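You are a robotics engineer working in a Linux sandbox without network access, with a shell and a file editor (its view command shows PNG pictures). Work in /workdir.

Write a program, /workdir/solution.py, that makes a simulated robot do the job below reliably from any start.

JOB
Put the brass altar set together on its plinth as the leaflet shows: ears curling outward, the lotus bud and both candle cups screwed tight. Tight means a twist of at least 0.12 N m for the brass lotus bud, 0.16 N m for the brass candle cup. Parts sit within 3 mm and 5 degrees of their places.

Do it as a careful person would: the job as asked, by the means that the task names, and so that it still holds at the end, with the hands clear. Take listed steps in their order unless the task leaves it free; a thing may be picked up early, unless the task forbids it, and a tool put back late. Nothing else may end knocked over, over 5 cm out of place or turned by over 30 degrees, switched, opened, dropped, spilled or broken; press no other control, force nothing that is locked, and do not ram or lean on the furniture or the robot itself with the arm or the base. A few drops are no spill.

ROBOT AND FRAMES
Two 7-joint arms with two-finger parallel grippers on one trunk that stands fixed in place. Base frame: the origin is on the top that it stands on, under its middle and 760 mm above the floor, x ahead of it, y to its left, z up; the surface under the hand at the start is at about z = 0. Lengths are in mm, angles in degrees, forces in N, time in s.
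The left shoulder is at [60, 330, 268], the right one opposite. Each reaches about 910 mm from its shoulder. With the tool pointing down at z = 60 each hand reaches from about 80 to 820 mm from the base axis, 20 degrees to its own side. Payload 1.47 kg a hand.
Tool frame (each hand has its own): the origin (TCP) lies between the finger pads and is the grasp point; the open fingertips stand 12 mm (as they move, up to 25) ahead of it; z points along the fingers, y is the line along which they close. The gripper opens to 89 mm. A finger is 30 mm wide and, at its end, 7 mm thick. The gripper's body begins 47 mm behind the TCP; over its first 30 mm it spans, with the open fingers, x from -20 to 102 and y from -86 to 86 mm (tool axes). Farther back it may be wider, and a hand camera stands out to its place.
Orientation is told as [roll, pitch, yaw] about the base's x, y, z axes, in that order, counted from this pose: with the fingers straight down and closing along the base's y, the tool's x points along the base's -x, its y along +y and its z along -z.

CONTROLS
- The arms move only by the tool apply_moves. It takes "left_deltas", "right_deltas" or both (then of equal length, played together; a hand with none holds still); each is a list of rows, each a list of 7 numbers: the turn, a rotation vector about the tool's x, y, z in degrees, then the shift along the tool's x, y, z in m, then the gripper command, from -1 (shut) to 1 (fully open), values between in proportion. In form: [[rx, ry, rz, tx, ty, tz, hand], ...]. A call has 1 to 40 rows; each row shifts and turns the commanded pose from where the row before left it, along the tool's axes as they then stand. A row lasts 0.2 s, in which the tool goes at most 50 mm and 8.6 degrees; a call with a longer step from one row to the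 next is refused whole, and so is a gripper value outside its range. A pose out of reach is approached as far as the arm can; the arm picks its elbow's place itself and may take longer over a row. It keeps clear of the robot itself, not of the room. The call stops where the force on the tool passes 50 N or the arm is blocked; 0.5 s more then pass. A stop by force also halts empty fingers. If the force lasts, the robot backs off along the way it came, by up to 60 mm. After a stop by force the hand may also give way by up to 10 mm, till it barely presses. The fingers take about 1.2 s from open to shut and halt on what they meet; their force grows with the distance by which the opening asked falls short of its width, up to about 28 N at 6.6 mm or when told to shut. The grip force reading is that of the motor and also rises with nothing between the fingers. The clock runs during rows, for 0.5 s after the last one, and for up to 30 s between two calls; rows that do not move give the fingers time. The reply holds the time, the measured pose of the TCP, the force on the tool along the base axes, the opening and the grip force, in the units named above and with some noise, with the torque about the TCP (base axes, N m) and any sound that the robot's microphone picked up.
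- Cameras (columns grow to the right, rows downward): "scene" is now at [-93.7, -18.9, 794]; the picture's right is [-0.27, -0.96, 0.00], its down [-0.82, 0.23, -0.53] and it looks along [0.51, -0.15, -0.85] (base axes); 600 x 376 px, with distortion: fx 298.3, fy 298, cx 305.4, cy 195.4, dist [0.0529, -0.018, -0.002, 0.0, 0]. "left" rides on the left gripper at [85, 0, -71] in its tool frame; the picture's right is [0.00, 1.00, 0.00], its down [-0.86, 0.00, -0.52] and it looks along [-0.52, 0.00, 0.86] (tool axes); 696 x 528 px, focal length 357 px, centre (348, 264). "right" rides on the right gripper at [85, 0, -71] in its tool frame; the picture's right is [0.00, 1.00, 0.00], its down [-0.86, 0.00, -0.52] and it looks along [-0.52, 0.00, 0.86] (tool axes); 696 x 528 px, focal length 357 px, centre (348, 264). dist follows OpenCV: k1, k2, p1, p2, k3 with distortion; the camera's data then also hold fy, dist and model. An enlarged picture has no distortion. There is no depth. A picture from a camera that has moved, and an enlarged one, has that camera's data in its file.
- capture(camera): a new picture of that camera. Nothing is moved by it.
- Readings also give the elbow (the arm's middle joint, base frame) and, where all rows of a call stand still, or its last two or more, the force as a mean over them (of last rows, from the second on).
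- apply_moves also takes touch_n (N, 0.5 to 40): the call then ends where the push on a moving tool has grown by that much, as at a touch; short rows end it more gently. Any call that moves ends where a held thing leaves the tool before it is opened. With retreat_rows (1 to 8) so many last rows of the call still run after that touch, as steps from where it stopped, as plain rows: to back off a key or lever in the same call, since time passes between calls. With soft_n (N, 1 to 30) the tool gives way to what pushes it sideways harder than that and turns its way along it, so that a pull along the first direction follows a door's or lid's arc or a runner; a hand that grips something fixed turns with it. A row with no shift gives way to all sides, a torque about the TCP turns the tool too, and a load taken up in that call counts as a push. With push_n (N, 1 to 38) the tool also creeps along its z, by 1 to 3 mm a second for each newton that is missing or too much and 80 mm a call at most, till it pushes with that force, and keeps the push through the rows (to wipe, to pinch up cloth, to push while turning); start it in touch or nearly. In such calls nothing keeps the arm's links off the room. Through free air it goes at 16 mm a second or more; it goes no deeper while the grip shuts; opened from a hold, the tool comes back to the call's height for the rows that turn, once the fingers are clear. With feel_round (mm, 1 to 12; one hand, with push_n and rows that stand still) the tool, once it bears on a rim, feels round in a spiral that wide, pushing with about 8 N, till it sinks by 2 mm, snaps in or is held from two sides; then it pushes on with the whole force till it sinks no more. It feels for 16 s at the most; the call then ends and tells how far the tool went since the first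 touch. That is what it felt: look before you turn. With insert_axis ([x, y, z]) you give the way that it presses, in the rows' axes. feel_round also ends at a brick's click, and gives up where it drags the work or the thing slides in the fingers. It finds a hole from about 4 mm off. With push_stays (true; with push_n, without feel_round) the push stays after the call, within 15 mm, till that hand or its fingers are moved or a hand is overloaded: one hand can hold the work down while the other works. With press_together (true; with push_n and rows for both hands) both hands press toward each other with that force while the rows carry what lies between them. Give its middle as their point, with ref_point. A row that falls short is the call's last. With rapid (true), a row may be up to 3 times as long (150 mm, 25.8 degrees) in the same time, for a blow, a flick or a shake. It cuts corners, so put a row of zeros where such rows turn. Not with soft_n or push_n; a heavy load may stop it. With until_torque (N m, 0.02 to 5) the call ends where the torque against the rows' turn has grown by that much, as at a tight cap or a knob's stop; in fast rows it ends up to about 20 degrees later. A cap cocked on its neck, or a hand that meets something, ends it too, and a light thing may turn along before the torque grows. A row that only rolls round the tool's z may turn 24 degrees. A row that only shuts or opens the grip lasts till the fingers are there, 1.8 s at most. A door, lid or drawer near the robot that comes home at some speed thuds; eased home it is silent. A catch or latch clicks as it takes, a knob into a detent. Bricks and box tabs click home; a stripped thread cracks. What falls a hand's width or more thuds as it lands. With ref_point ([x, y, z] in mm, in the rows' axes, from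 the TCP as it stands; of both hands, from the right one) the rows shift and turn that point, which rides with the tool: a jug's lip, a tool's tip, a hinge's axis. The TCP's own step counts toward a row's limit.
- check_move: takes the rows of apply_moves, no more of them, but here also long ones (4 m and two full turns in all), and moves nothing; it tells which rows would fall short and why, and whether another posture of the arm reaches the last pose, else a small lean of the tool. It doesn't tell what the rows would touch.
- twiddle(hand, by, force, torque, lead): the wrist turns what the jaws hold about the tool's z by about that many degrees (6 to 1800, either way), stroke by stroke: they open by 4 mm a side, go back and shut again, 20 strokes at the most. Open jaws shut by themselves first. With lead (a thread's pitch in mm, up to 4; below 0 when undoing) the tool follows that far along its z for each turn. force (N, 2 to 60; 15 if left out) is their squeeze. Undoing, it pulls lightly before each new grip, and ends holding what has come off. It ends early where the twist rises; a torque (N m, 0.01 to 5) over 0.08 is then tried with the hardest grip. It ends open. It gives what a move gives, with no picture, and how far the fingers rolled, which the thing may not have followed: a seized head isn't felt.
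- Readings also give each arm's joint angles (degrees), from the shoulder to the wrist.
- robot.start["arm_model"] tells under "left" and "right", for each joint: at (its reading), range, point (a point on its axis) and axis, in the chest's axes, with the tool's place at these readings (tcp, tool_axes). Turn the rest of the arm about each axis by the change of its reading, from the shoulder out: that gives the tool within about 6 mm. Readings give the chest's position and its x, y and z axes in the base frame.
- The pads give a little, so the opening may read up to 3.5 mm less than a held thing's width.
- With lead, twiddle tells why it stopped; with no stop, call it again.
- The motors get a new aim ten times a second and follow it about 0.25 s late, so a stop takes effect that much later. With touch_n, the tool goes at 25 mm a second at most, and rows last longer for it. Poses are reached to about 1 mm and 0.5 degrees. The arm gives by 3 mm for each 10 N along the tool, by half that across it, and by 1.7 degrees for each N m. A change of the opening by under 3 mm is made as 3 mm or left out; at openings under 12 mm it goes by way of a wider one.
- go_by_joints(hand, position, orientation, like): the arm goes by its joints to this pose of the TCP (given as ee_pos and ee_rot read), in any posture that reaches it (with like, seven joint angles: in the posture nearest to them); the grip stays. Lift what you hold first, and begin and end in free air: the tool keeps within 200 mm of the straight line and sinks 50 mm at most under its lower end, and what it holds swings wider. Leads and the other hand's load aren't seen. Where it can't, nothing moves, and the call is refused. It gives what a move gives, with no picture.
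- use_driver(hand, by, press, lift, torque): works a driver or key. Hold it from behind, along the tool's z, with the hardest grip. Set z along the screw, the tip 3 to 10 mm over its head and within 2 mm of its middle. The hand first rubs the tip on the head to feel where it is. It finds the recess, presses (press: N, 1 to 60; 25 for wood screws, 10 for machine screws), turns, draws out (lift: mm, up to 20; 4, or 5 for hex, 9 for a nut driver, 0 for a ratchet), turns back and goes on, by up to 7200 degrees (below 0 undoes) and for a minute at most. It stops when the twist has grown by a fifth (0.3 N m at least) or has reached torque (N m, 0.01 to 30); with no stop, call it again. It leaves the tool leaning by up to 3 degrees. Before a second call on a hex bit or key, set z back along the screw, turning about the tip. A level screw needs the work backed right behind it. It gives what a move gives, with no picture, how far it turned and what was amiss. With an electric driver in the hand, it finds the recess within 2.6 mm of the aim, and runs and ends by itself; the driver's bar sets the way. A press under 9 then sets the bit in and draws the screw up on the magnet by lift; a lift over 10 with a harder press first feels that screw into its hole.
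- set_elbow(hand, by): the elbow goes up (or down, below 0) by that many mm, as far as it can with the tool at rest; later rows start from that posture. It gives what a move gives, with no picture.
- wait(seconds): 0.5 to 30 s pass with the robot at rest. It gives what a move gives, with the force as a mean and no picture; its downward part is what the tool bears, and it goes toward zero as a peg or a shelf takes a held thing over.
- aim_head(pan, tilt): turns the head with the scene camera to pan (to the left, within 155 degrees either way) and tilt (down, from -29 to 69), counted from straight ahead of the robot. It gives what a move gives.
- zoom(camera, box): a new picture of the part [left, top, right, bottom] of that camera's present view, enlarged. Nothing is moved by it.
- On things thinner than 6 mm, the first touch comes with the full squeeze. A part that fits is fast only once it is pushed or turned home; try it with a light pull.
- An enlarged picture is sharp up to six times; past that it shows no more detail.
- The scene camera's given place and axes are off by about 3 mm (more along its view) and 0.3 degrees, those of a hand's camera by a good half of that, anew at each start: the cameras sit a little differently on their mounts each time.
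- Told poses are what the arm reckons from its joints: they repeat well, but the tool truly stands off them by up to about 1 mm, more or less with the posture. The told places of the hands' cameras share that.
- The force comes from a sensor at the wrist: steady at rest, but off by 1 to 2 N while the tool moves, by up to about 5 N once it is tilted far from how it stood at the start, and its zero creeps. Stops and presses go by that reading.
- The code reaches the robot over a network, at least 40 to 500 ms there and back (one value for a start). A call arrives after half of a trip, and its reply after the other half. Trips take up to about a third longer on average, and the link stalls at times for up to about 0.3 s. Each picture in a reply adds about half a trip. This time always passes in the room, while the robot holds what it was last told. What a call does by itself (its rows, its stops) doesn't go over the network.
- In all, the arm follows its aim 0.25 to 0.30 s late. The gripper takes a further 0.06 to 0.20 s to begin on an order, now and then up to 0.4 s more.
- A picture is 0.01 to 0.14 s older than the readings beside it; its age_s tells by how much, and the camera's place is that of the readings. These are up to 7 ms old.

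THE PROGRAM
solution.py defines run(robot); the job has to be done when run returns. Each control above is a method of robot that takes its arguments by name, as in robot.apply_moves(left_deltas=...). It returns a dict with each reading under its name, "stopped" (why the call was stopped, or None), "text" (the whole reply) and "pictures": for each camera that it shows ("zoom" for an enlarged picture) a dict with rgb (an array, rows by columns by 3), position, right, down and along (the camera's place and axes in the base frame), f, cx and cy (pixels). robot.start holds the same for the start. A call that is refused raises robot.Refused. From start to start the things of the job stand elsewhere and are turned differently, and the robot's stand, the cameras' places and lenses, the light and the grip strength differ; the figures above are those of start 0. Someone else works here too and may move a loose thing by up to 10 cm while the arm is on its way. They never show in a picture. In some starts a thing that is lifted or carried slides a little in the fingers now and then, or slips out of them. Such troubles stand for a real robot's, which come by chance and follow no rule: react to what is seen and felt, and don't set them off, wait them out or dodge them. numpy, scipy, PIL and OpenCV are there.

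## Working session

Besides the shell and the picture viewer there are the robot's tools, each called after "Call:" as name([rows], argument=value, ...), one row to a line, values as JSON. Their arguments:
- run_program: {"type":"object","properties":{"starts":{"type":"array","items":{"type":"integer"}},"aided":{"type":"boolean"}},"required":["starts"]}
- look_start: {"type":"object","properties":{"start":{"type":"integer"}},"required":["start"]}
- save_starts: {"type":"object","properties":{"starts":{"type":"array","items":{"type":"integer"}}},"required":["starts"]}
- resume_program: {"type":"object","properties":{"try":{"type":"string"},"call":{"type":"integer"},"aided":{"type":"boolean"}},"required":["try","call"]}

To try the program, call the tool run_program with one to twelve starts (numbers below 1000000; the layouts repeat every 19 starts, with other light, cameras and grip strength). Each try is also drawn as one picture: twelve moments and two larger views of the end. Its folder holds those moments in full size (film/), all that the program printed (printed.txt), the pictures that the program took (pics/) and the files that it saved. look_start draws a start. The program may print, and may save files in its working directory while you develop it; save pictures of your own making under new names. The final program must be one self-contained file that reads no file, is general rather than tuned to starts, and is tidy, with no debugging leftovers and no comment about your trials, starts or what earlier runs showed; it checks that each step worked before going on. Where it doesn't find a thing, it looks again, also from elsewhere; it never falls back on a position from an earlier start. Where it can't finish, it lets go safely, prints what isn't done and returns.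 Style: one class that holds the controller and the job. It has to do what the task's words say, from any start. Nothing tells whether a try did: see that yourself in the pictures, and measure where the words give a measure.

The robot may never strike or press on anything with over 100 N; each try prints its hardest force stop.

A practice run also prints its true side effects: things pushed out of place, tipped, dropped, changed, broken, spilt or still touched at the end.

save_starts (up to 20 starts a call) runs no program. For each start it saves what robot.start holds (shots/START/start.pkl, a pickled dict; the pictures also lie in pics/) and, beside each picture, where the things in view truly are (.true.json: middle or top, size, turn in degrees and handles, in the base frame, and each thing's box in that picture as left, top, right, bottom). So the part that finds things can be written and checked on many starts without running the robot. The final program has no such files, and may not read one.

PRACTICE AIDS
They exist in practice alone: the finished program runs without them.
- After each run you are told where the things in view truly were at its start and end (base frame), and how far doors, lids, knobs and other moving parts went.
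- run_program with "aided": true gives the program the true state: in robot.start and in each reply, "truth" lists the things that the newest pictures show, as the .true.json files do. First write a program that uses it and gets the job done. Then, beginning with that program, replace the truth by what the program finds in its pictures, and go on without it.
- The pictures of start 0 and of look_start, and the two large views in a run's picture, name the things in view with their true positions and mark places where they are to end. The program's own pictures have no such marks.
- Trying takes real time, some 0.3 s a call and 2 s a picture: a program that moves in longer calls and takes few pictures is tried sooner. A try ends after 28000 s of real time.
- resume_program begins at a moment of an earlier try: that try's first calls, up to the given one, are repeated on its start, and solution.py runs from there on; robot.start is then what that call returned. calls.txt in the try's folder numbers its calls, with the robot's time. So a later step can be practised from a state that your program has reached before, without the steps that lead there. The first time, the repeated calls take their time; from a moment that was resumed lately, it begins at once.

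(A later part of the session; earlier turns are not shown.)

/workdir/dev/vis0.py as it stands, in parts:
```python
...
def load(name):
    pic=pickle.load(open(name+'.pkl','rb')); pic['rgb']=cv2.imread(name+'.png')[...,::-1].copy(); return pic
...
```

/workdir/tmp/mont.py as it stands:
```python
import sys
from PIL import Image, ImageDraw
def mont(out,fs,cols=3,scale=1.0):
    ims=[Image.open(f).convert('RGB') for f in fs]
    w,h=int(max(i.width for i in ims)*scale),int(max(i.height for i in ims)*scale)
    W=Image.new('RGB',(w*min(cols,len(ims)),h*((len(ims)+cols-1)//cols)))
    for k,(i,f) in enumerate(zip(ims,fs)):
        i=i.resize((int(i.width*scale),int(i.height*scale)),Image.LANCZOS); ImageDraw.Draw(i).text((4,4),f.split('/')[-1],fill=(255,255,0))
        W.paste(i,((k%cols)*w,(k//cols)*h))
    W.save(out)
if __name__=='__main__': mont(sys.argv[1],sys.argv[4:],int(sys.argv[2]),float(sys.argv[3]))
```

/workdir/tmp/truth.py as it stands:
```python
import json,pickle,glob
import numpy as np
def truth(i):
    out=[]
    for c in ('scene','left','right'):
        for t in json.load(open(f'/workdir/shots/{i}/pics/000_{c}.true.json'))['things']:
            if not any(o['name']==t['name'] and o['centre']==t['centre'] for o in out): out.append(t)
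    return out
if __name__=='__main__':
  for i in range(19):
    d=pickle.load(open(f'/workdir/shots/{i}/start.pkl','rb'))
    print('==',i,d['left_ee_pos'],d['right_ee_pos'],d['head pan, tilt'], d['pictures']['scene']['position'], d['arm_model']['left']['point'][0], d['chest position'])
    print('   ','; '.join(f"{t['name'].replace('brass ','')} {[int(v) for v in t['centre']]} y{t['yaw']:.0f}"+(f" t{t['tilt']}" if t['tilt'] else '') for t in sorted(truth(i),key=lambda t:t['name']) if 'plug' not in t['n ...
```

```bash
cd /workdir && ls runs/012_start19 runs/012_start19/pics | head -50 && python tmp/mont.py tmp/a.png 3 0.9 runs/012_start19/sv?.png shots/0/pics/000_scene.png && python tmp/truth.py
```

```text
runs/012_start19:
calls.txt
film
film.png
pics
printed.txt
solution.py
sv0.pkl
sv0.png
sv1.pkl
sv1.png
sv2.pkl
sv2.png
sv3.pkl
sv3.png
sv4.pkl
sv4.png
sv5.pkl
sv5.png
sv6.pkl
sv6.png
truth.pkl

runs/012_start19/pics:
000_left.json
000_left.png
000_right.json
000_right.png
000_scene.json
000_scene.png
006_left.json
006_left.png
009_left.json
009_left.png
012_right.json
012_right.png
015_right.json
015_right.png
017_right.json
017_right.png
019_right.json
019_right.png
022_right.json
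022_right.png
026_right.json
026_right.png
== 0 [561.4, 22.6, 255.2] [409.8, -410.2, 338.9] [-15.9, 58.0] [-93.7 -18.9 794. ] [60.0, 330.0, 0.0] [-0.0, -0.3, 267.9]
    altar set leaflet [552, 87, 133] y-42; candle cup [302, -445, 13] y-12 t83; candle cup [535, -472, 13] y45 t83; candlestick [395, -435, 62] y143; censer [223, -115, 47] y137; drip pan [323, -274, 8] y128; drip pan [621, -409, 8] y-21; ear [202, 104, 44] y-60; ear [235, 48, 44] y-60; lotus bud [411, -250, 13] y116 t90; censer lid [511, -354, 23] y173; rosewood plinth [400, -109, 16] y-43; slotted block [217, 79, 11] y-60
== 1 [462.9, 0.2, 354.5] [240.8, -687.7, 295.9] [-14.3, 60.6] [-96.1 -16.2 790.8] [60.0, 330.0, 0.0] [0.0, 0.2, 268.2]
    altar set leaflet [474, 64, 133] y-37; candle cup [311, -438, 13] y23 t83; candle cup [584, -373, 13] y-119 t83; candlestick [230, -359, 62] y2; candlestick [322, -281, 62] y154; censer [250, -184, 47] y-38; drip pan [507, -275, 8] y-41; drip pan [501, -442, 8] y-11; ear [133, 74, 44] y-36; ear [186, 36, 44] y-36; lotus bud [155, -122, 13] y179 t90; censer lid [395, -362, 23] y106; rosewood plinth [362, -110, 16] y-40
== 2 [459.0, -53.3, 229.9] [339.2, -412.4, 345.2] [-21.9, 61.2] [-99.3 -24.3 790.2] [60.0, 330.0, 0.0] [0.0, 0.1, 268.0]
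    altar set leaflet [539, 79, 133] y-52; candle cup [415, -374, 13] y62 t83; candle cup [455, -434, 13] y-168 t83; candlestick [214, -64, 62] y-95; candlestick [296, -417, 62] y-144; censer [348, -235, 47] y-40; drip pan [498, -309, 8] y-37; drip pan [566, -418, 8] y93; ear [127, 81, 44] y-27; ear [185, 51, 44] y-27; lotus bud [342, -358, 13] y47 t90; censer lid [256, -286, 23] y51; rosewood plinth [400, -102, 16] y-45; slotted block [152, 68, 11] y-27
== 3 [388.1, -54.7, 346.2] [402.4, -498.8, 309.9] [-41.2, 63.1] [-112.7  -41.5  788. ] [60.0, 330.0, 0.0] [0.1, -0.1, 267.9]
    altar set leaflet [439, -15, 133] y-43; candle cup [317, -318, 13] y-154 t83; candle cup [417, -566, 13] y-55 t83; candlestick [200, -371, 62] y158; censer [193, -211, 47] y-50; drip pan [430, -385, 8] y-53; drip pan [469, -486, 8] y31; ear [117, 48, 44] y-61; ear [149, -9, 44] y-61; censer lid [88, -95, 23] y115; left party speaker [710, -507, 87] y-48; rosewood plinth [305, -165, 16] y-48; slotted block [131, 23, 11] y-61
== 4 [389.7, 38.9, 293.6] [443.7, -462.5, 276.2] [-8.4, 60.7] [-94.8  -9.6 790.7] [60.0, 330.0, 0.0] [0.1, 0.1, 268.0]
    altar set leaflet [510, 134, 133] y-69; candle cup [573, -405, 13] y-61 t83; candlestick [174, 66, 62] y39; candlestick [238, -359, 62] y169; censer [269, -131, 47] y-43; drip pan [358, -294, 8] y156; drip pan [420, -380, 8] y-144; ear [199, 183, 44] y-50; ear [240, 133, 44] y-50; lotus bud [467, -306, 13] y-38 t90; censer lid [198, -268, 23] y-145; rosewood plinth [371, -68, 16] y-50; slotted block [217, 161, 11] y-50
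== 5 [385.8, 68.9, 359.6] [366.8, -282.6, 328.2] [-16.4, 66.6] [-103.   -16.7  783. ] [60.0, 330.0, 0.0] [-0.1, 0.3, 268.1]
    altar set leaflet [647, 15, 133] y-111; candle cup [182, -299, 13] y-171 t83; candle cup [252, -378, 13] y-98 t83; candlestick [298, -140, 62] y57; candlestick [47, -103, 62] y-34; censer [295, 19, 47] y-88; drip pan [321, -270, 8] y-3; drip pan [306, -462, 8] y-13; ear [376, 234, 44] y-62; ear [407, 177, 44] y-62; lotus bud [135, -190, 13] y-162 t90; censer lid [160, -55, 23] y-116; left party speaker [424, -592, 87] y-96; rosewood plinth [410, -63, 16] y-96; slotted block [389, 209, 11] y-62
== 6 [390.5, -29.7, 332.9] [347.5, -538.4, 339.2] [-33.0, 56.6] [-101.   -38.4  795.7] [60.0, 330.0, 0.0] [0.1, -0.1, 267.9]
    altar set leaflet [162, -662, 133] y141; candle cup [417, -280, 13] y-128 t83; candle cup [174, -133, 13] y-114 t83; candlestick [344, -319, 62] y128; candlestick [415, -145, 62] y133; censer [443, -409, 47] y132; drip pan [279, -228, 8] y-3; drip pan [131, -237, 8] y131; ear [568, -667, 44] y160; ear [507, -644, 44] y160; lotus bud [494, -192, 13] y-8 t90; censer lid [513, -347, 23] y131; rosewood plinth [347, -500, 16] y132; slotted block [541, -657, 11] y160
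== 7 [456.2, 75.3, 253.0] [373.6, -272.9, 329.8] [-34.7, 64.6] [-109.7  -34.9  786.4] [60.0, 330.0, 0.0] [0.0, 0.0, 268.1]
    altar set leaflet [537, 85, 133] y-44; candle cup [423, -294, 13] y149 t83; candle cup [517, -460, 13] y-175 t83; candlestick [347, -345, 62] y-46; candlestick [233, -427, 62] y34; censer [281, -159, 47] y-47; drip pan [525, -267, 8] y-49; drip pan [454, -412, 8] y52; ear [80, 86, 44] y-20; ear [141, 63, 44] y-20; lotus bud [386, -206, 13] y-53 t90; censer lid [248, -297, 23] y-58; rosewood plinth [383, -79, 16] y-47; slotted block [107, 76, 11] y-20
== 8 [456.9, -72.1, 252.0] [423.4, -481.1, 291.2] [-16.4, 60.9] [-97.1 -18.5 790.6] [60.0, 330.0, 0.0] [-0.1, -0.0, 268.0]
    altar set leaflet [532, 13, 133] y-52; candle cup [265, -301, 13] y-147 t83; candle cup [399, -441, 13] y3 t83; candlestick [423, -335, 62] y-12; candlestick [324, -379, 62] y9; censer [295, -211, 47] y-53; drip pan [513, -301, 8] y-51; drip pan [520, -398, 8] y-46; ear [173, 84, 44] y-72; ear [193, 22, 44] y-72; censer lid [200, -316, 23] y38; rosewood plinth [385, -112, 16] y-51; slotted block [182, 57, 11] y-72
== 9 [387.4, 58.0, 310.5] [419.3, -269.4, 338.7] [-22.5, 60.1] [-98.5 -25.5 791.5] [60.0, 330.0, 0.0] [0.0, -0.1, 268.2]
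    altar set leaflet [518, 62, 133] y-54; candle cup [299, -460, 13] y141 t83; candle cup [463, -375, 13] y-76 t83; candlestick [431, -303, 62] y-49; candlestick [336, -372, 62] y-172; censer [310, -189, 47] y-47; drip pan [526, -270, 8] y-50; drip pan [557, -397, 8] y92; ear [223, 134, 44] y-58; ear [257, 79, 44] y-58; lotus bud [150, -18, 13] y80 t90; censer lid [206, -329, 23] y72; rosewood plinth [392, -89, 16] y-49; slotted block [238, 110, 11] y-58
== 10 [462.3, 20.5, 338.5] [444.0, -466.3, 281.5] [-30.9, 57.1] [-100.   -35.8  795. ] [60.0, 330.0, 0.0] [0.1, -0.0, 267.9]
    altar set leaflet [462, 41, 133] y-31; candle cup [526, -538, 13] y-76 t83; candlestick [492, -396, 62] y11; candlestick [364, -376, 62] y10; censer [289, -262, 47] y-44; drip pan [536, -317, 8] y-39; drip pan [581, -463, 8] y-108; ear [142, 42, 44] y-36; ear [195, 4, 44] y-36; lotus bud [156, -129, 13] y-65 t90; left party speaker [823, -434, 87] y-39; rosewood plinth [370, -159, 16] y-39; slotted block [165, 25, 11] y-36
== 11 [462.9, 15.2, 342.2] [224.1, -695.4, 323.7] [-21.6, 59.8] [-97.8 -24.6 791.8] [60.0, 330.0, 0.0] [-0.0, 0.1, 268.0]
    altar set leaflet [505, 97, 133] y-33; candle cup [221, -413, 13] y11 t83; candle cup [566, -339, 13] y-80 t83; candlestick [486, -279, 62] y160; candlestick [420, -340, 62] y82; censer [339, -207, 47] y-41; drip pan [573, -242, 8] y-38; drip pan [660, -359, 8] y-11; ear [125, 53, 44] y-40; ear [175, 11, 44] y-40; lotus bud [415, -431, 13] y132 t90; censer lid [191, -140, 23] y-74; rosewood plinth [405, -87, 16] y-38
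== 12 [388.2, 51.1, 320.2] [472.8, -438.6, 278.3] [-44.3, 65.3] [-116.8  -42.1  785.7] [60.0, 330.0, 0.0] [0.1, 0.1, 268.0]
    altar set leaflet [506, 92, 133] y-56; candle cup [416, -359, 13] y-69 t83; candle cup [566, -380, 13] y32 t83; candlestick [357, -459, 62] y-26; candlestick [191, -385, 62] y63; censer [276, -207, 47] y-46; drip pan [525, -297, 8] y-34; drip pan [498, -465, 8] y135; ear [139, 58, 44] y-27; ear [197, 29, 44] y-27; lotus bud [196, -103, 13] y166 t90; censer lid [208, -283, 23] y-47; rosewood plinth [360, -109, 16] y-42
== 13 [462.8, -8.8, 293.7] [352.0, -526.6, 338.5] [-25.3, 61.0] [-100.8  -28.   790.4] [60.0, 330.0, 0.0] [-0.0, 0.1, 267.9]
    altar set leaflet [410, 24, 133] y-38; candle cup [333, -386, 13] y76 t83; candle cup [588, -456, 13] y7 t83; candlestick [74, -119, 62] y-56; candlestick [332, -521, 62] y155; censer [251, -278, 47] y-41; drip pan [473, -347, 8] y-36; drip pan [486, -473, 8] y-114; ear [121, 27, 44] y-44; ear [168, -18, 44] y-44; censer lid [250, -439, 23] y-138; rosewood plinth [333, -173, 16] y-40; slotted block [141, 7, 11] y-44
== 14 [517.1, 35.3, 332.5] [410.2, -455.4, 263.2] [-31.5, 55.7] [-98.9 -37.3 796.4] [60.0, 330.0, 0.0] [-0.1, 0.0, 267.9]
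    altar set leaflet [544, 76, 133] y-47; candle cup [468, -363, 13] y-115 t83; candle cup [498, -483, 13] y173 t83; candlestick [399, -303, 62] y-62; candlestick [367, -424, 62] y-155; censer [233, -131, 47] y122; drip pan [525, -296, 8] y-45; drip pan [566, -412, 8] y-78; ear [195, 92, 44] y-28; ear [252, 61, 44] y-28; lotus bud [234, -281, 13] y23 t90; left party speaker [786, -454, 87] y-49; rosewood plinth [386, -106, 16] y-49
== 15 [458.6, -62.1, 230.0] [352.0, -388.4, 346.8] [-32.2, 62.2] [-105.7  -34.1  789. ] [60.0, 330.0, 0.0] [-0.2, 0.0, 267.9]
    altar set leaflet [469, 39, 133] y-35; candle cup [233, -322, 13] y146 t83; candle cup [600, -485, 13] y-79 t83; candlestick [344, -315, 62] y13; candlestick [289, -385, 62] y140; censer [167, -166, 47] y139; drip pan [447, -370, 8] y122; drip pan [550, -395, 8] y-63; ear [116, 68, 44] y-29; ear [173, 37, 44] y-29; lotus bud [332, -480, 13] y164 t90; rosewood plinth [328, -140, 16] y-43; slotted block [141, 54, 11] y-29
== 16 [461.8, -20.2, 320.5] [393.9, -486.2, 305.4] [-26.7, 60.4] [-100.9  -29.8  791.1] [60.0, 330.0, 0.0] [0.0, 0.1, 268.0]
    altar set leaflet [461, 49, 133] y-33; candle cup [394, -424, 13] y-35 t83; candle cup [447, -510, 13] y-8 t83; candlestick [345, -354, 62] y-46; candlestick [300, -461, 62] y71; censer [261, -269, 47] y-43; drip pan [456, -381, 8] y-45; drip pan [538, -463, 8] y-69; ear [147, 44, 44] y-54; ear [185, -8, 44] y-54; lotus bud [155, -219, 13] y155 t90; rosewood plinth [345, -177, 16] y-43; slotted block [164, 21, 11] y-54
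== 17 [459.8, -47.7, 257.8] [458.4, -465.3, 302.0] [-22.1, 60.9] [-99.2 -24.6 790.4] [60.0, 330.0, 0.0] [-0.1, -0.1, 268.0]
    altar set leaflet [474, 60, 133] y-37; candle cup [528, -498, 13] y-107 t83; candlestick [257, -362, 62] y129; candlestick [345, -447, 62] y145; censer [292, -245, 47] y-45; drip pan [404, -348, 8] y-45; drip pan [517, -362, 8] y-141; ear [149, 63, 44] y-45; ear [195, 17, 44] y-45; lotus bud [158, -30, 13] y145 t90; censer lid [200, -297, 23] y-43; rosewood plinth [351, -131, 16] y-44; slotted block [169, 43, 11] y-45
== 18 [462.7, -6.6, 298.1] [400.8, -504.0, 291.7] [-26.9, 55.0] [-95.8 -32.7 797.6] [60.0, 330.0, 0.0] [-0.1, -0.1, 267.9]
    altar set leaflet [232, -644, 133] y140; candle cup [407, -134, 13] y-68 t83; candle cup [245, -126, 13] y-128 t83; candlestick [544, -468, 62] y-169; candlestick [550, -162, 62] y-92; censer [427, -376, 47] y141; drip pan [209, -313, 8] y137; drip pan [183, -204, 8] y-49; ear [642, -635, 44] y151; ear [585, -604, 44] y151; lotus bud [485, -261, 13] y149 t90; censer lid [288, -223, 23] y-18; rosewood plinth [352, -479, 16] y136; slotted block [617, -622, 11] y151
```

View /workdir/tmp/a.png

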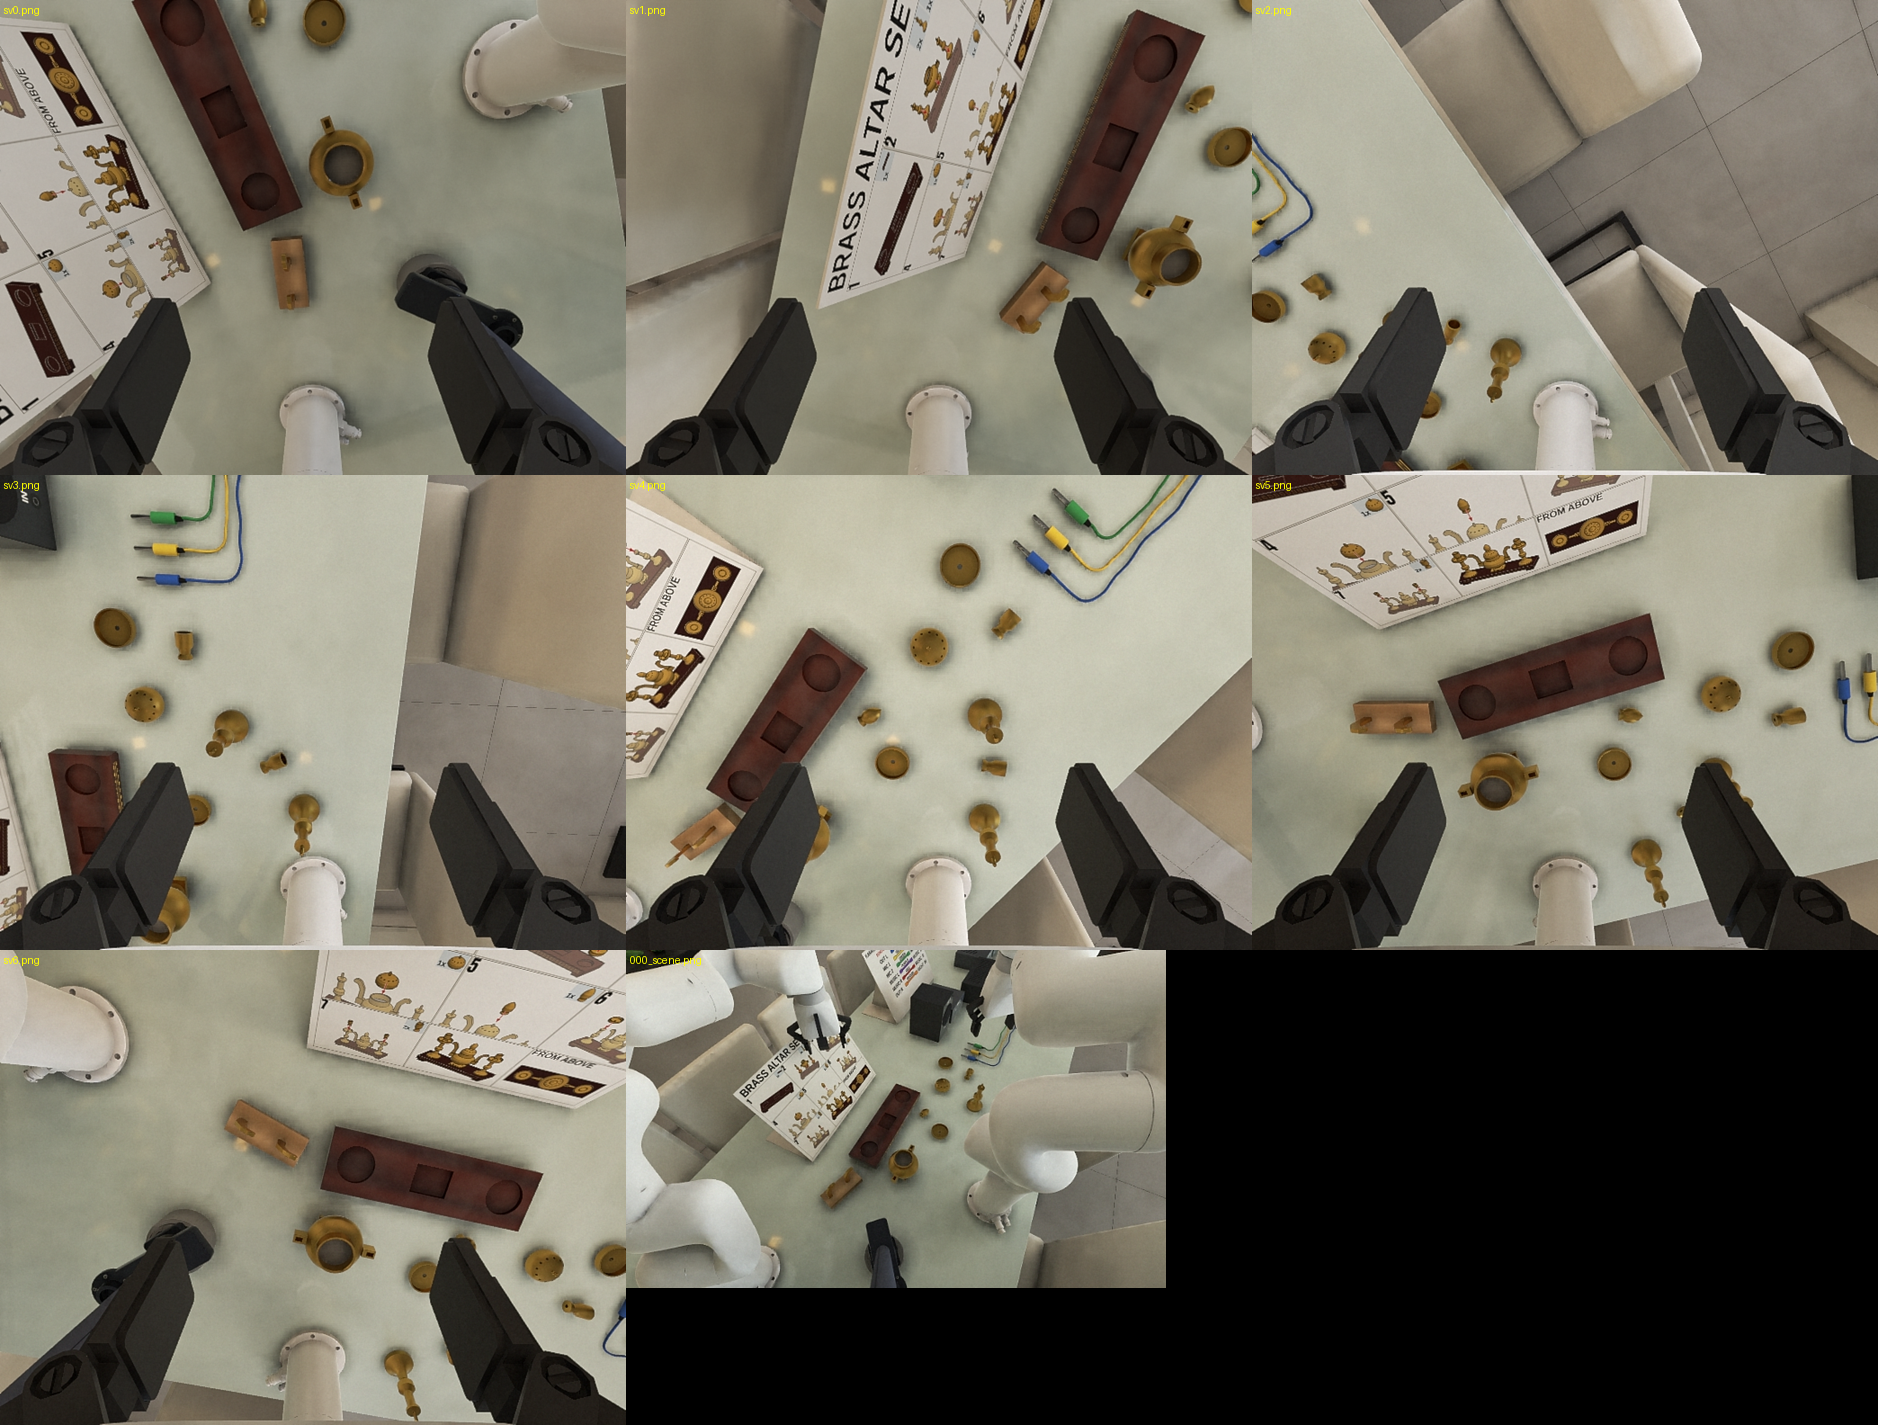

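```bash
cd /workdir && python tmp/mont.py tmp/a.png 3 0.9 runs/012_start{19,21,22,23,24,25,26,27,28}/sv5.png; cat runs/012_start19/printed.txt | cut -c1-250 | head -30; python -c "
import pickle
for t in pickle.load(open('runs/012_start19/truth.pkl','rb')): print(t)"
```

```text
[jump] t=6.7 r p=[171.6, -745.9, 419.7] r=[-0.1, 15.0, 105.0] F=[-0.4, -0.3, 0.1] T=[0.04, -0.06, 0.02] w=88.7 g=0.1 q=[-72, -20, -2, 110, -1, 75, 1] stop=None []
[jump] t=10.3 l p=[241.2, -60.3, 420.0] r=[0.0, 15.2, 115.1] F=[-0.5, 0.0, -0.3] T=[-0.01, -0.08, 0.02] w=88.7 g=0.0 q=[63, -20, 2, 110, 1, 75, 0] stop=None []
[jump] t=13.1 l p=[449.1, 147.4, 419.8] r=[-0.2, 15.2, 155.0] F=[-0.3, 0.0, -0.3] T=[0.0, -0.05, 0.0] w=88.7 g=0.0 q=[26, -20, 0, 110, 0, 75, 0] stop=None []
[jump] t=16.7 l p=[210.5, 589.5, 420.2] r=[0.1, 14.9, -120.1] F=[0.0, -0.1, -0.3] T=[0.02, 0.0, 0.0] w=88.7 g=0.1 q=[-60, -44, 0, 126, 0, 83, 0] stop=None []
[jump] t=17.6 r p=[171.8, -745.7, 419.8] r=[-0.1, 15.1, 105.0] F=[-0.5, -0.8, 0.2] T=[0.12, -0.08, 0.03] w=88.7 g=0.1 q=[-72, -20, -2, 110, -1, 75, 1] stop=None []
[jump] t=20.3 r p=[389.1, -607.4, 419.9] r=[-0.1, 15.1, 140.0] F=[-0.7, -0.3, -0.1] T=[0.04, -0.11, 0.03] w=88.7 g=0.1 q=[-39, -20, -1, 110, 0, 75, 0] stop=None []
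[jump] t=22.3 r p=[487.8, -367.6, 420.5] r=[0.1, 15.0, 175.2] F=[-0.5, -0.7, 0.0] T=[0.09, -0.08, 0.03] w=88.7 g=0.1 q=[-5, -20, 0, 110, 0, 75, 0] stop=None []
[jump] t=24.9 r p=[433.0, -116.0, 419.9] r=[-0.1, 15.0, -150.1] F=[-0.2, -0.3, -0.1] T=[0.06, -0.04, 0.0] w=88.7 g=0.0 q=[29, -20, 1, 110, 0, 75, 0] stop=None []
[jump] t=26.7 r p=[274.9, 41.5, 419.7] r=[0.3, 14.9, -119.9] F=[0.0, 0.0, -0.1] T=[0.01, 0.01, 0.0] w=88.7 g=0.0 q=[58, -20, 1, 110, 0, 75, 0] stop=None []
[jump] t=30.1 r p=[395.9, -434.6, 380.5] r=[-0.1, 0.0, 162.5] F=[-0.4, -0.3, 0.4] T=[0.04, -0.06, 0.0] w=88.7 g=0.1 q=[-17, -23, 0, 115, 0, 89, 0] stop=None []
[go] t=31.8 r p=[394.8, -435.3, 198.8] r=[-0.2, -0.1, 162.6] F=[-0.5, -0.1, 0.0] T=[0.03, -0.08, 0.0] w=60.0 g=0.1 q=[-17, -21, -1, 143, 0, 58, 0] stop=None []
MOVED [395.0, -435.0, 62.0] [ 395. -435.    0.]
STEP 0 [(0.3, [0.6, -0.2, -0.6]), (0.3, [-0.1, -0.1, 0.1]), (0.3, [0.1, -0.0, 0.0]), (0.3, [0.9, 0.1, -0.2]), (-0.3, [-0.1, 0.0, 0.1]), (-0.3, [-1.1, 0.0, 0.2]), (-0.3, [0.1, -0.0, -0.1]), (-0.3, [0.0, 0.0, 0.0]), (1, [0.0, 0.1, -0.0]), (-1, [-0.0, -
STEP 1 [(0.3, [0.3, 0.0, -0.3]), (0.3, [-0.1, 1.2, -0.0]), (0.3, [-0.0, -0.1, 0.0]), (0.3, [0.0, 0.0, 0.0]), (-0.3, [0.0, 0.0, 0.0]), (-0.3, [0.0, 0.0, 0.0]), (-0.3, [0.0, 0.0, 0.0]), (-0.3, [-0.0, -1.1, 0.0]), (1, [-0.1, 1.4, 0.1]), (-1, [-0.0, -0.1
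[go] t=55.5 r p=[394.8, -434.4, 200.9] r=[0.4, 0.0, 162.6] F=[0.0, 0.4, 0.3] T=[-0.07, -0.01, 0.0] w=60.0 g=0.2 q=[-17, -21, 0, 143, -1, 59, 1] stop=None []
[go] t=57.2 r p=[395.7, -434.8, 117.7] r=[-0.2, -0.1, 162.5] F=[-0.3, 0.4, 0.6] T=[-0.06, -0.06, 0.0] w=60.0 g=0.0 q=[-16, -12, -1, 150, 0, 43, 0] stop=None []
[grip] t=58.9 r p=[395.2, -434.9, 117.1] r=[-0.2, -0.1, 162.6] F=[-0.1, 0.1, 0.8] T=[-0.04, -0.04, 0.01] w=23.6 g=28.0 q=[-16, -12, -1, 150, 0, 42, 0] stop=None []
GRIP 28.0
[dz] t=60.8 r p=[395.4, -434.8, 257.8] r=[-0.1, -0.2, 162.6] F=[-0.3, 0.3, -3.1] T=[-0.03, -0.04, -0.01] w=23.6 g=27.7 q=[-16, -24, -1, 135, 0, 69, 0] stop=None []
[go] t=63.4 r p=[487.2, -191.7, 258.7] r=[0.1, 0.4, -162.1] F=[-0.1, -0.1, -3.3] T=[0.02, -0.01, 0.01] w=23.6 g=27.4 q=[1, -6, 16, 118, 2, 67, -1] stop=None []
[go] t=65.3 r p=[487.6, -190.9, 157.7] r=[-0.2, -0.1, -161.8] F=[0.1, -0.3, -3.1] T=[0.04, 0.04, -0.01] w=23.6 g=28.4 q=[2, 1, 16, 128, 0, 51, 0] stop=None []
[touch] t=68.3 r p=[488.3, -190.5, 142.3] r=[-0.3, -0.2, -161.6] F=[0.2, 0.4, -2.4] T=[-0.03, -0.01, 0.0] w=23.6 g=28.1 q=[2, 3, 16, 128, -1, 49, 0] stop=stopped in row 11 (right hand): the force on the tool changed by as much as was asked; the comma
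TORQUE [(8.4, 0.01, 142.2), (7.5, -0.01, 142.1), (6.1, 0.04, 142.0), (6.9, 0.0, 142.0), (7.1, 0.02, 141.9)]
SLIP [(9.4, 141.9), (11.6, 141.9), (14.7, 141.8), (18.4, 142.0), (20.1, 141.9), (22.7, 141.4), (22.6, 140.1), (22.5, 138.5)]
[grip] t=96.6 r p=[491.3, -189.5, 138.7] r=[-0.1, -0.1, 173.1] F=[-0.3, 0.1, 0.3] T=[-0.02, -0.04, -0.01] w=49.6 g=0.1 q=[3, 4, 15, 128, -1, 48, 26] stop=None []
[dz] t=97.9 r p=[486.9, -189.7, 231.3] r=[-0.1, -0.1, 173.1] F=[-0.1, 0.1, 0.0] T=[-0.01, -0.02, -0.01] w=49.6 g=0.0 q=[3, -4, 15, 121, 1, 63, 24] stop=None []
{'name': 'rosewood plinth', 'centre': [400.0, -109.0, 16.0], 'size': [330.0, 100.0, 32.0], 'yaw': -43.0, 'tilt': 0, 'foot_top_z': [0.0, 32.0]}
{'name': 'brass censer', 'centre': [223.0, -115.0, 47.0], 'size': [129.0, 92.0, 93.0], 'yaw': 137.0, 'tilt': 0, 'foot_top_z': [0.0, 93.0]}
{'name': 'brass ear', 'centre': [202.0, 104.0, 44.0], 'size': [37.0, 6.0, 76.0], 'yaw': -60.0, 'tilt': 0, 'foot_top_z': [6.0, 82.0]}
{'name': 'brass ear', 'centre': [235.0, 48.0, 44.0], 'size': [37.0, 6.0, 76.0], 'yaw': -60.0, 'tilt': 0, 'foot_top_z': [6.0, 82.0]}
{'name': 'censer lid', 'centre': [511.0, -354.0, 23.0], 'size': [58.0, 58.0, 45.0], 'yaw': 173.0, 'tilt': 0, 'foot_top_z': [0.0, 45.0]}
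{'name': 'brass drip pan', 'centre': [323.0, -274.0, 8.0], 'size': [59.0, 59.0, 15.0], 'yaw': 128.0, 'tilt': 0, 'foot_top_z': [0.0, 15.0]}
{'name': 'brass candlestick', 'centre': [395.0, -435.0, 62.0], 'size': [56.0, 56.0, 123.0], 'yaw': 143.0, 'tilt': 0, 'foot_top_z': [0.0, 123.0]}
{'name': 'brass drip pan', 'centre': [621.0, -409.0, 8.0], 'size': [59.0, 59.0, 15.0], 'yaw': -21.0, 'tilt': 0, 'foot_top_z': [0.0, 15.0]}
{'name': 'brass lotus bud', 'centre': [411.0, -250.0, 13.0], 'size': [25.0, 25.0, 39.0], 'yaw': 116.0, 'tilt': 90, 'foot_top_z': [0.0, 25.0]}
{'name': 'brass candle cup', 'centre': [302.0, -445.0, 13.0], 'size': [26.0, 26.0, 40.0], 'yaw': -12.0, 'tilt': 83, 'foot_top_z': [-2.0, 28.0]}
{'name': 'brass candle cup', 'centre': [535.0, -472.0, 13.0], 'size': [26.0, 26.0, 40.0], 'yaw': 45.0, 'tilt': 83, 'foot_top_z': [-2.0, 28.0]}
{'name': 'slotted block', 'centre': [217.0, 79.0, 11.0], 'size': [120.0, 50.0, 22.0], 'yaw': -60.0, 'tilt': 0, 'foot_top_z': [0.0, 22.0]}
{'name': 'altar set leaflet', 'centre': [552.0, 87.0, 133.0], 'size': [420.0, 193.0, 265.0], 'yaw': -42.0, 'tilt': 0, 'foot_top_z': [0.0, 265.0]}
{'name': 'brass candlestick', 'centre': [199.0, -425.0, 62.0], 'size': [56.0, 56.0, 123.0], 'yaw': 145.0, 'tilt': 0, 'foot_top_z': [0.0, 123.0]}
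```

View /workdir/tmp/a.png

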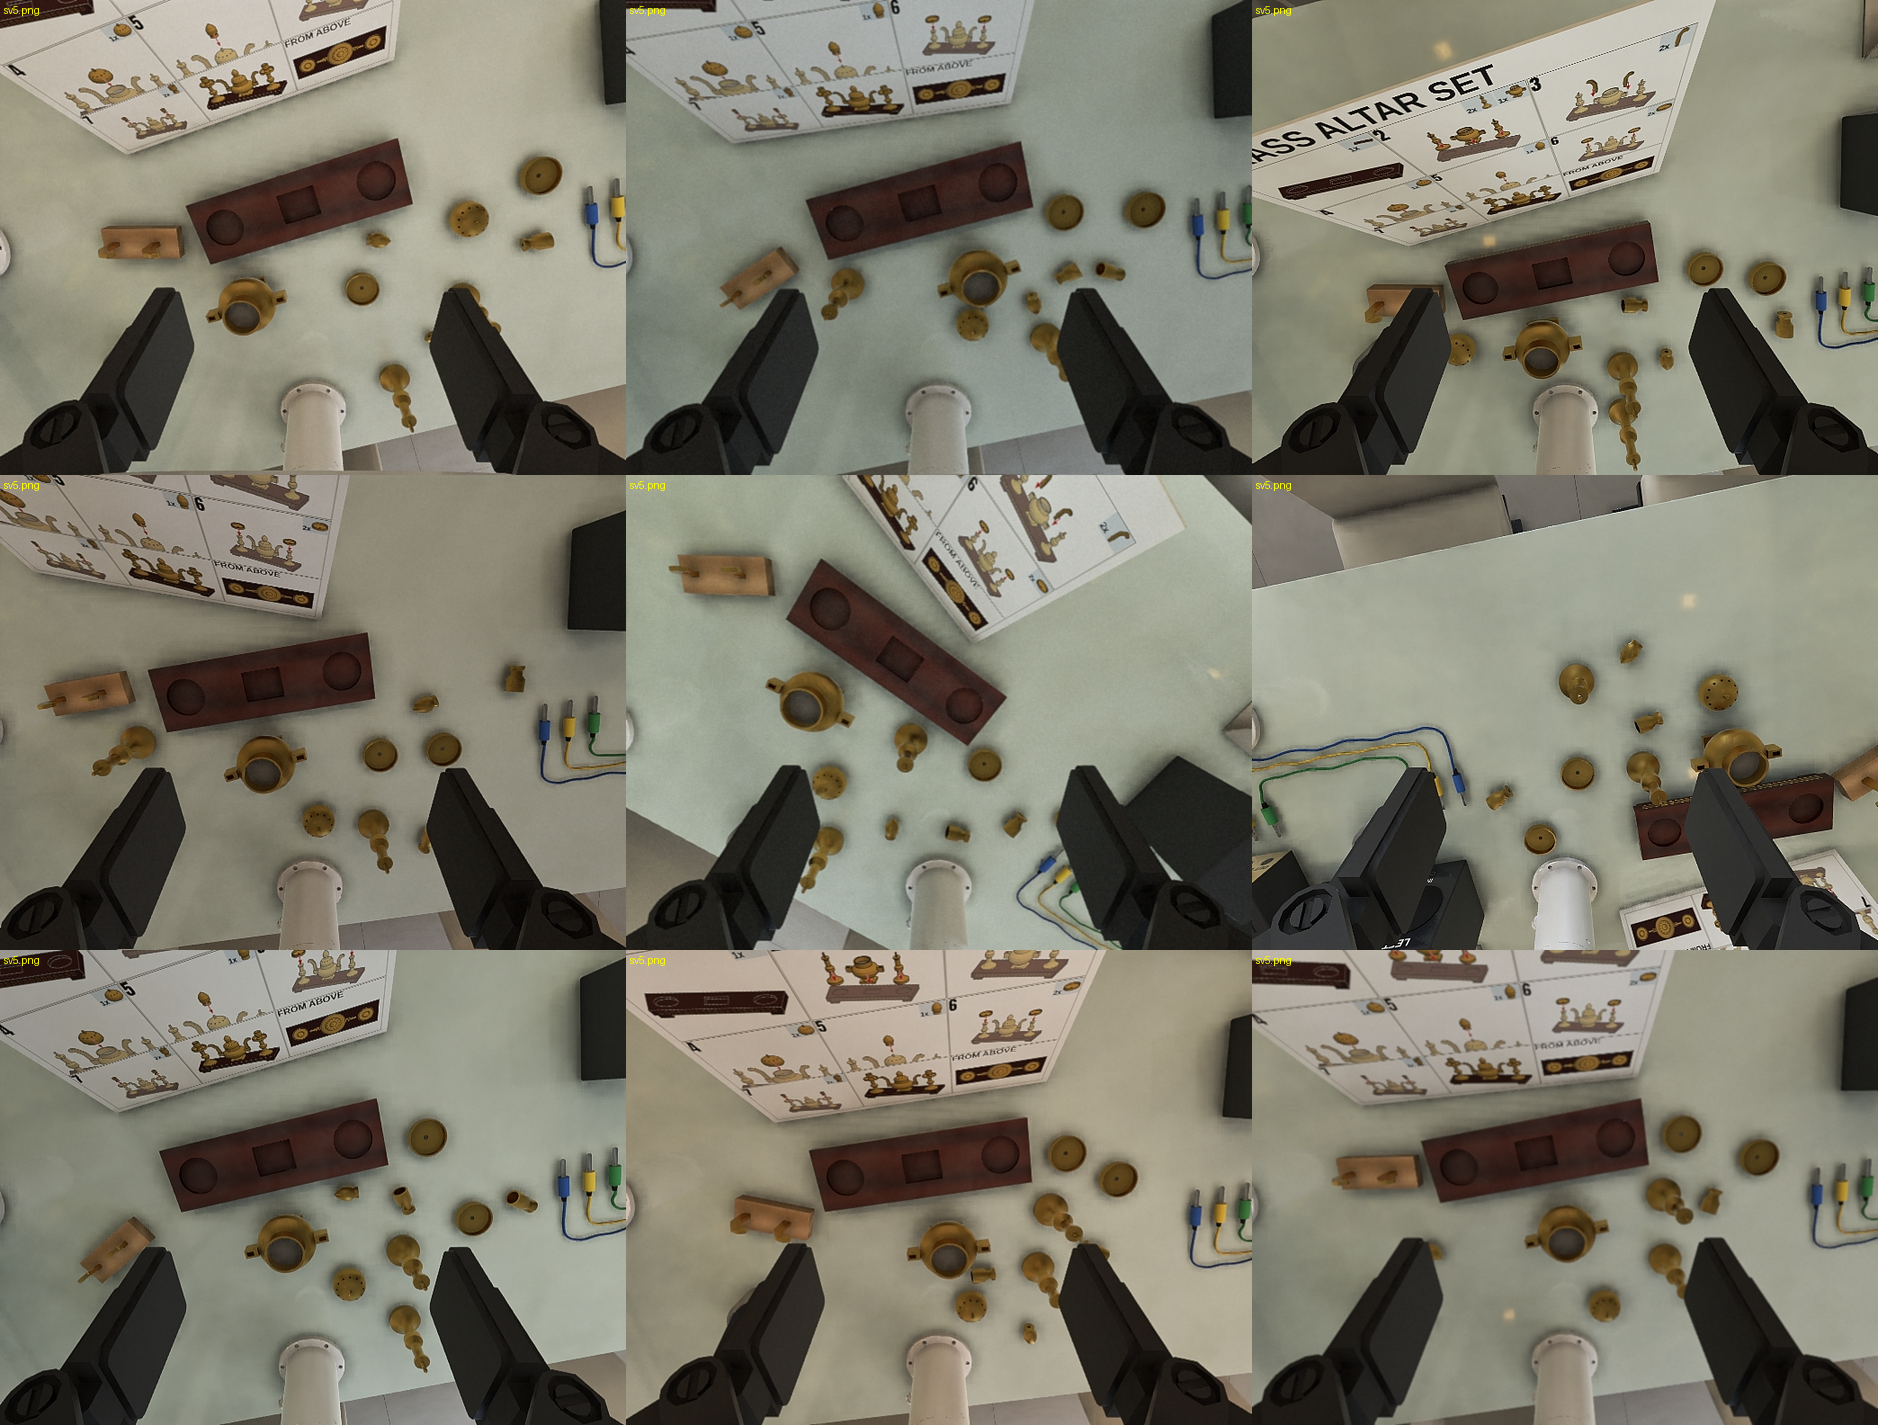

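```bash
cd /workdir && grep -h -E "^(TORQUE|SLIP|GRIP)" runs/012_start*/printed.txt | cut -c1-200; python - <<'E'
import pickle,glob,sys
sys.path.insert(0,'tmp')
from truth import truth
S={}
for f in glob.glob('runs/012_*/truth.pkl'):
    for t in pickle.load(open(f,'rb')): S.setdefault(t['name'],t['size'])
for i in range(19):
    for t in truth(i): S.setdefault(t['name'],t['size'])
print(S)
d=pickle.load(open('dev/dim.pkl','rb'))
for k,v in d['P'].items(): print(k,v.round(2).tolist())
print(d['extra'],d['cam'],d['X'])
E
ls runs/012_start19/film
```

```text
GRIP 28.0
TORQUE [(8.4, 0.01, 142.2), (7.5, -0.01, 142.1), (6.1, 0.04, 142.0), (6.9, 0.0, 142.0), (7.1, 0.02, 141.9)]
SLIP [(9.4, 141.9), (11.6, 141.9), (14.7, 141.8), (18.4, 142.0), (20.1, 141.9), (22.7, 141.4), (22.6, 140.1), (22.5, 138.5)]
GRIP 27.9
TORQUE [(7.6, 0.15, 143.5), (7.9, 0.14, 143.5), (8.0, 0.11, 143.5), (8.0, 0.15, 143.4), (5.9, 0.11, 143.3)]
SLIP [(9.8, 143.4), (11.4, 143.3), (14.6, 143.3), (17.8, 143.2), (19.3, 143.2), (22.2, 143.2), (22.5, 142.2), (22.5, 140.6)]
GRIP 27.9
TORQUE [(6.9, 0.03, 143.0), (7.1, 0.09, 142.9), (6.8, 0.1, 142.9), (6.8, -0.05, 142.8), (6.1, 0.05, 142.8)]
SLIP [(11.5, 142.8), (14.2, 142.7), (19.0, 142.6), (20.0, 142.4), (21.7, 142.2), (22.5, 140.8), (22.7, 138.9), (22.9, 138.0)]
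GRIP 28.1
TORQUE [(6.6, 0.08, 142.6), (7.0, 0.18, 142.5), (6.3, 0.06, 142.4), (6.7, 0.11, 142.3), (6.7, 0.08, 142.3)]
SLIP [(10.7, 142.4), (11.7, 142.3), (15.4, 142.5), (18.5, 142.7), (19.8, 142.7), (22.5, 142.2), (22.5, 140.8), (22.5, 139.1)]
GRIP 27.9
TORQUE [(7.1, 0.1, 143.5), (6.4, 0.13, 143.4), (7.0, 0.13, 143.3), (7.4, 0.0, 143.3), (6.1, 0.09, 143.1)]
SLIP [(8.3, 143.1), (10.0, 143.1), (13.1, 143.2), (16.1, 143.3), (17.3, 143.4), (20.3, 143.6), (21.3, 143.6), (22.5, 143.2)]
GRIP 28.0
TORQUE [(0.1, 0.0, 78.3), (0.1, 0.01, 56.0), (0.3, 0.01, 34.0), (10.4, 0.09, 24.2), (9.3, 0.07, 24.4)]
SLIP [(14.1, 24.3), (16.5, 24.3), (21.3, 24.3), (23.6, 24.3), (28.5, 24.3), (31.0, 24.3), (35.8, 24.3), (38.2, 24.3)]
GRIP 27.7
TORQUE [(8.0, 0.19, 147.9), (7.1, 0.12, 147.7), (5.6, 0.09, 147.7), (7.5, 0.09, 147.6), (5.6, 0.12, 147.6)]
SLIP [(9.7, 147.6), (11.0, 147.6), (14.7, 147.6), (16.0, 147.6), (19.1, 147.5), (21.0, 147.5), (22.6, 146.8), (22.5, 145.2)]
GRIP 27.3
TORQUE [(6.6, 0.05, 147.7), (8.2, 0.06, 147.6), (6.3, 0.06, 147.5), (8.1, 0.1, 147.5), (6.4, 0.06, 147.5)]
SLIP [(10.1, 147.5), (11.8, 147.6), (14.9, 147.6), (16.7, 147.6), (19.9, 147.5), (22.0, 147.5), (22.5, 146.8), (22.6, 145.0)]
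GRIP 27.7
TORQUE [(6.1, 0.11, 143.9), (7.6, 0.13, 144.0), (6.1, 0.12, 143.9), (6.4, 0.15, 143.8), (5.8, 0.11, 143.7)]
SLIP [(9.6, 143.9), (11.3, 144.0), (14.1, 143.9), (18.1, 144.2), (19.3, 144.2), (22.0, 144.0), (22.7, 143.3), (22.0, 141.6)]
{'rosewood plinth': [330.0, 100.0, 32.0], 'brass censer': [129.0, 92.0, 93.0], 'brass ear': [37.0, 6.0, 76.0], 'censer lid': [58.0, 58.0, 45.0], 'brass candlestick': [56.0, 56.0, 123.0], 'brass drip pan': [59.0, 59.0, 15.0], 'brass lotus bud': [25.0, 25.0, 39.0], 'brass candle cup': [26.0, 26.0, 40.0], 'altar set leaflet': [420.0, 193.0, 265.0], 'slotted block': [120.0, 50.0, 22.0], 'blue plug': [15.0, 15.0, 72.0], 'yellow plug': [15.0, 15.0, 72.0], 'green plug': [15.0, 15.0, 72.0], 'left party speaker': [110.0, 140.0, 173.0], 'microphone receiver': [150.0, 160.0, 73.0]}
lid [[0.0, 0.0], [25.52, 0.0], [25.4, 7.0], [29.12, 6.88], [29.15, 15.29], [27.38, 21.27], [19.69, 28.49], [9.98, 32.81], [3.11, 34.0], [2.69, 43.09], [0.4, 44.98], [-0.0, 44.98]]
pan [[0.0, 0.0], [14.0, 0.0], [29.08, 5.1], [29.12, 15.14], [0.0, 15.0]]
candlestick [[0.0, 0.0], [20.0, 0.0], [22.03, -3.03], [28.14, 10.63], [17.75, 19.1], [10.01, 27.94], [7.92, 46.58], [14.94, 54.53], [15.0, 64.39], [7.91, 73.05], [7.97, 96.76], [11.71, 101.31], [12.03, 105.72], [2.65, 106.01], [2.93, 122.71], [1.41, 122.98], [0.0, 123.0]]
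cup [[0.0, 0.0], [10.99, -0.0], [10.97, 3.92], [8.07, 8.19], [9.08, 15.13], [12.98, 20.05], [12.99, 40.21], [0.0, 40.0]]
bud [[0.0, 0.0], [9.96, -0.0], [9.88, 2.91], [8.53, 6.07], [12.38, 12.84], [12.44, 23.13], [7.87, 32.2], [0.97, 39.18], [-0.0, 39.07]]
censer [[0.0, 10.0], [19.0, 10.0], [17.0, 17.0], [31.08, 29.91], [42.31, 40.35], [46.03, 50.59], [43.55, 62.89], [29.12, 76.17], [29.27, 92.57], [0.0, 93.0]]
{'fx': np.float64(28.11678804986788), 'fy': np.float64(22.152936377043908), 'fz': np.float64(10.124324385277454), 'sx': np.float64(64.94629144010456), 'sy': np.float64(6.760075840525646), 's0': np.float64(45.31703676432252), 's1': np.float64(64.78588129345522)} [ 0.58106692  2.56602431 -0.52836275  0.23206376  0.01689967 -0.12572642] {'lid0': array([ 5.10897122e+02, -3.54720269e+02,  2.38502679e-01,  3.84000310e-07,
        9.10497035e-07]), 'pan0': array([ 3.22729864e+02, -2.74293709e+02,  1.59260909e-01,  4.58357757e-07,
       -6.37704134e-08]), 'candlestick0': array([ 3.93595678e+02, -4.35079154e+02, -7.59894995e-02, -2.43572191e-07,
        6.43055117e-05]), 'censer0': array([ 2.22576495e+02, -1.15284966e+02,  1.20129743e-01,  1.36496565e+02,
       -3.03110007e-05]), 'cup0': array([ 301.79117252, -445.25455911,   13.01016298, -102.24479387,
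         82.88242542]), 'cup1': array([ 534.41409146, -472.64612445,   13.42394147,  -45.23997515,
         83.10147315]), 'bud0': array([ 410.73247228, -251.22370473,   12.97556705,  -63.96751198,
         90.14566082])}
00_0s.png
01_13s.png
02_20s.png
03_32s.png
04_43s.png
05_48s.png
06_59s.png
07_65s.png
08_76s.png
09_86s.png
10_91s.png
11_98s.png
```

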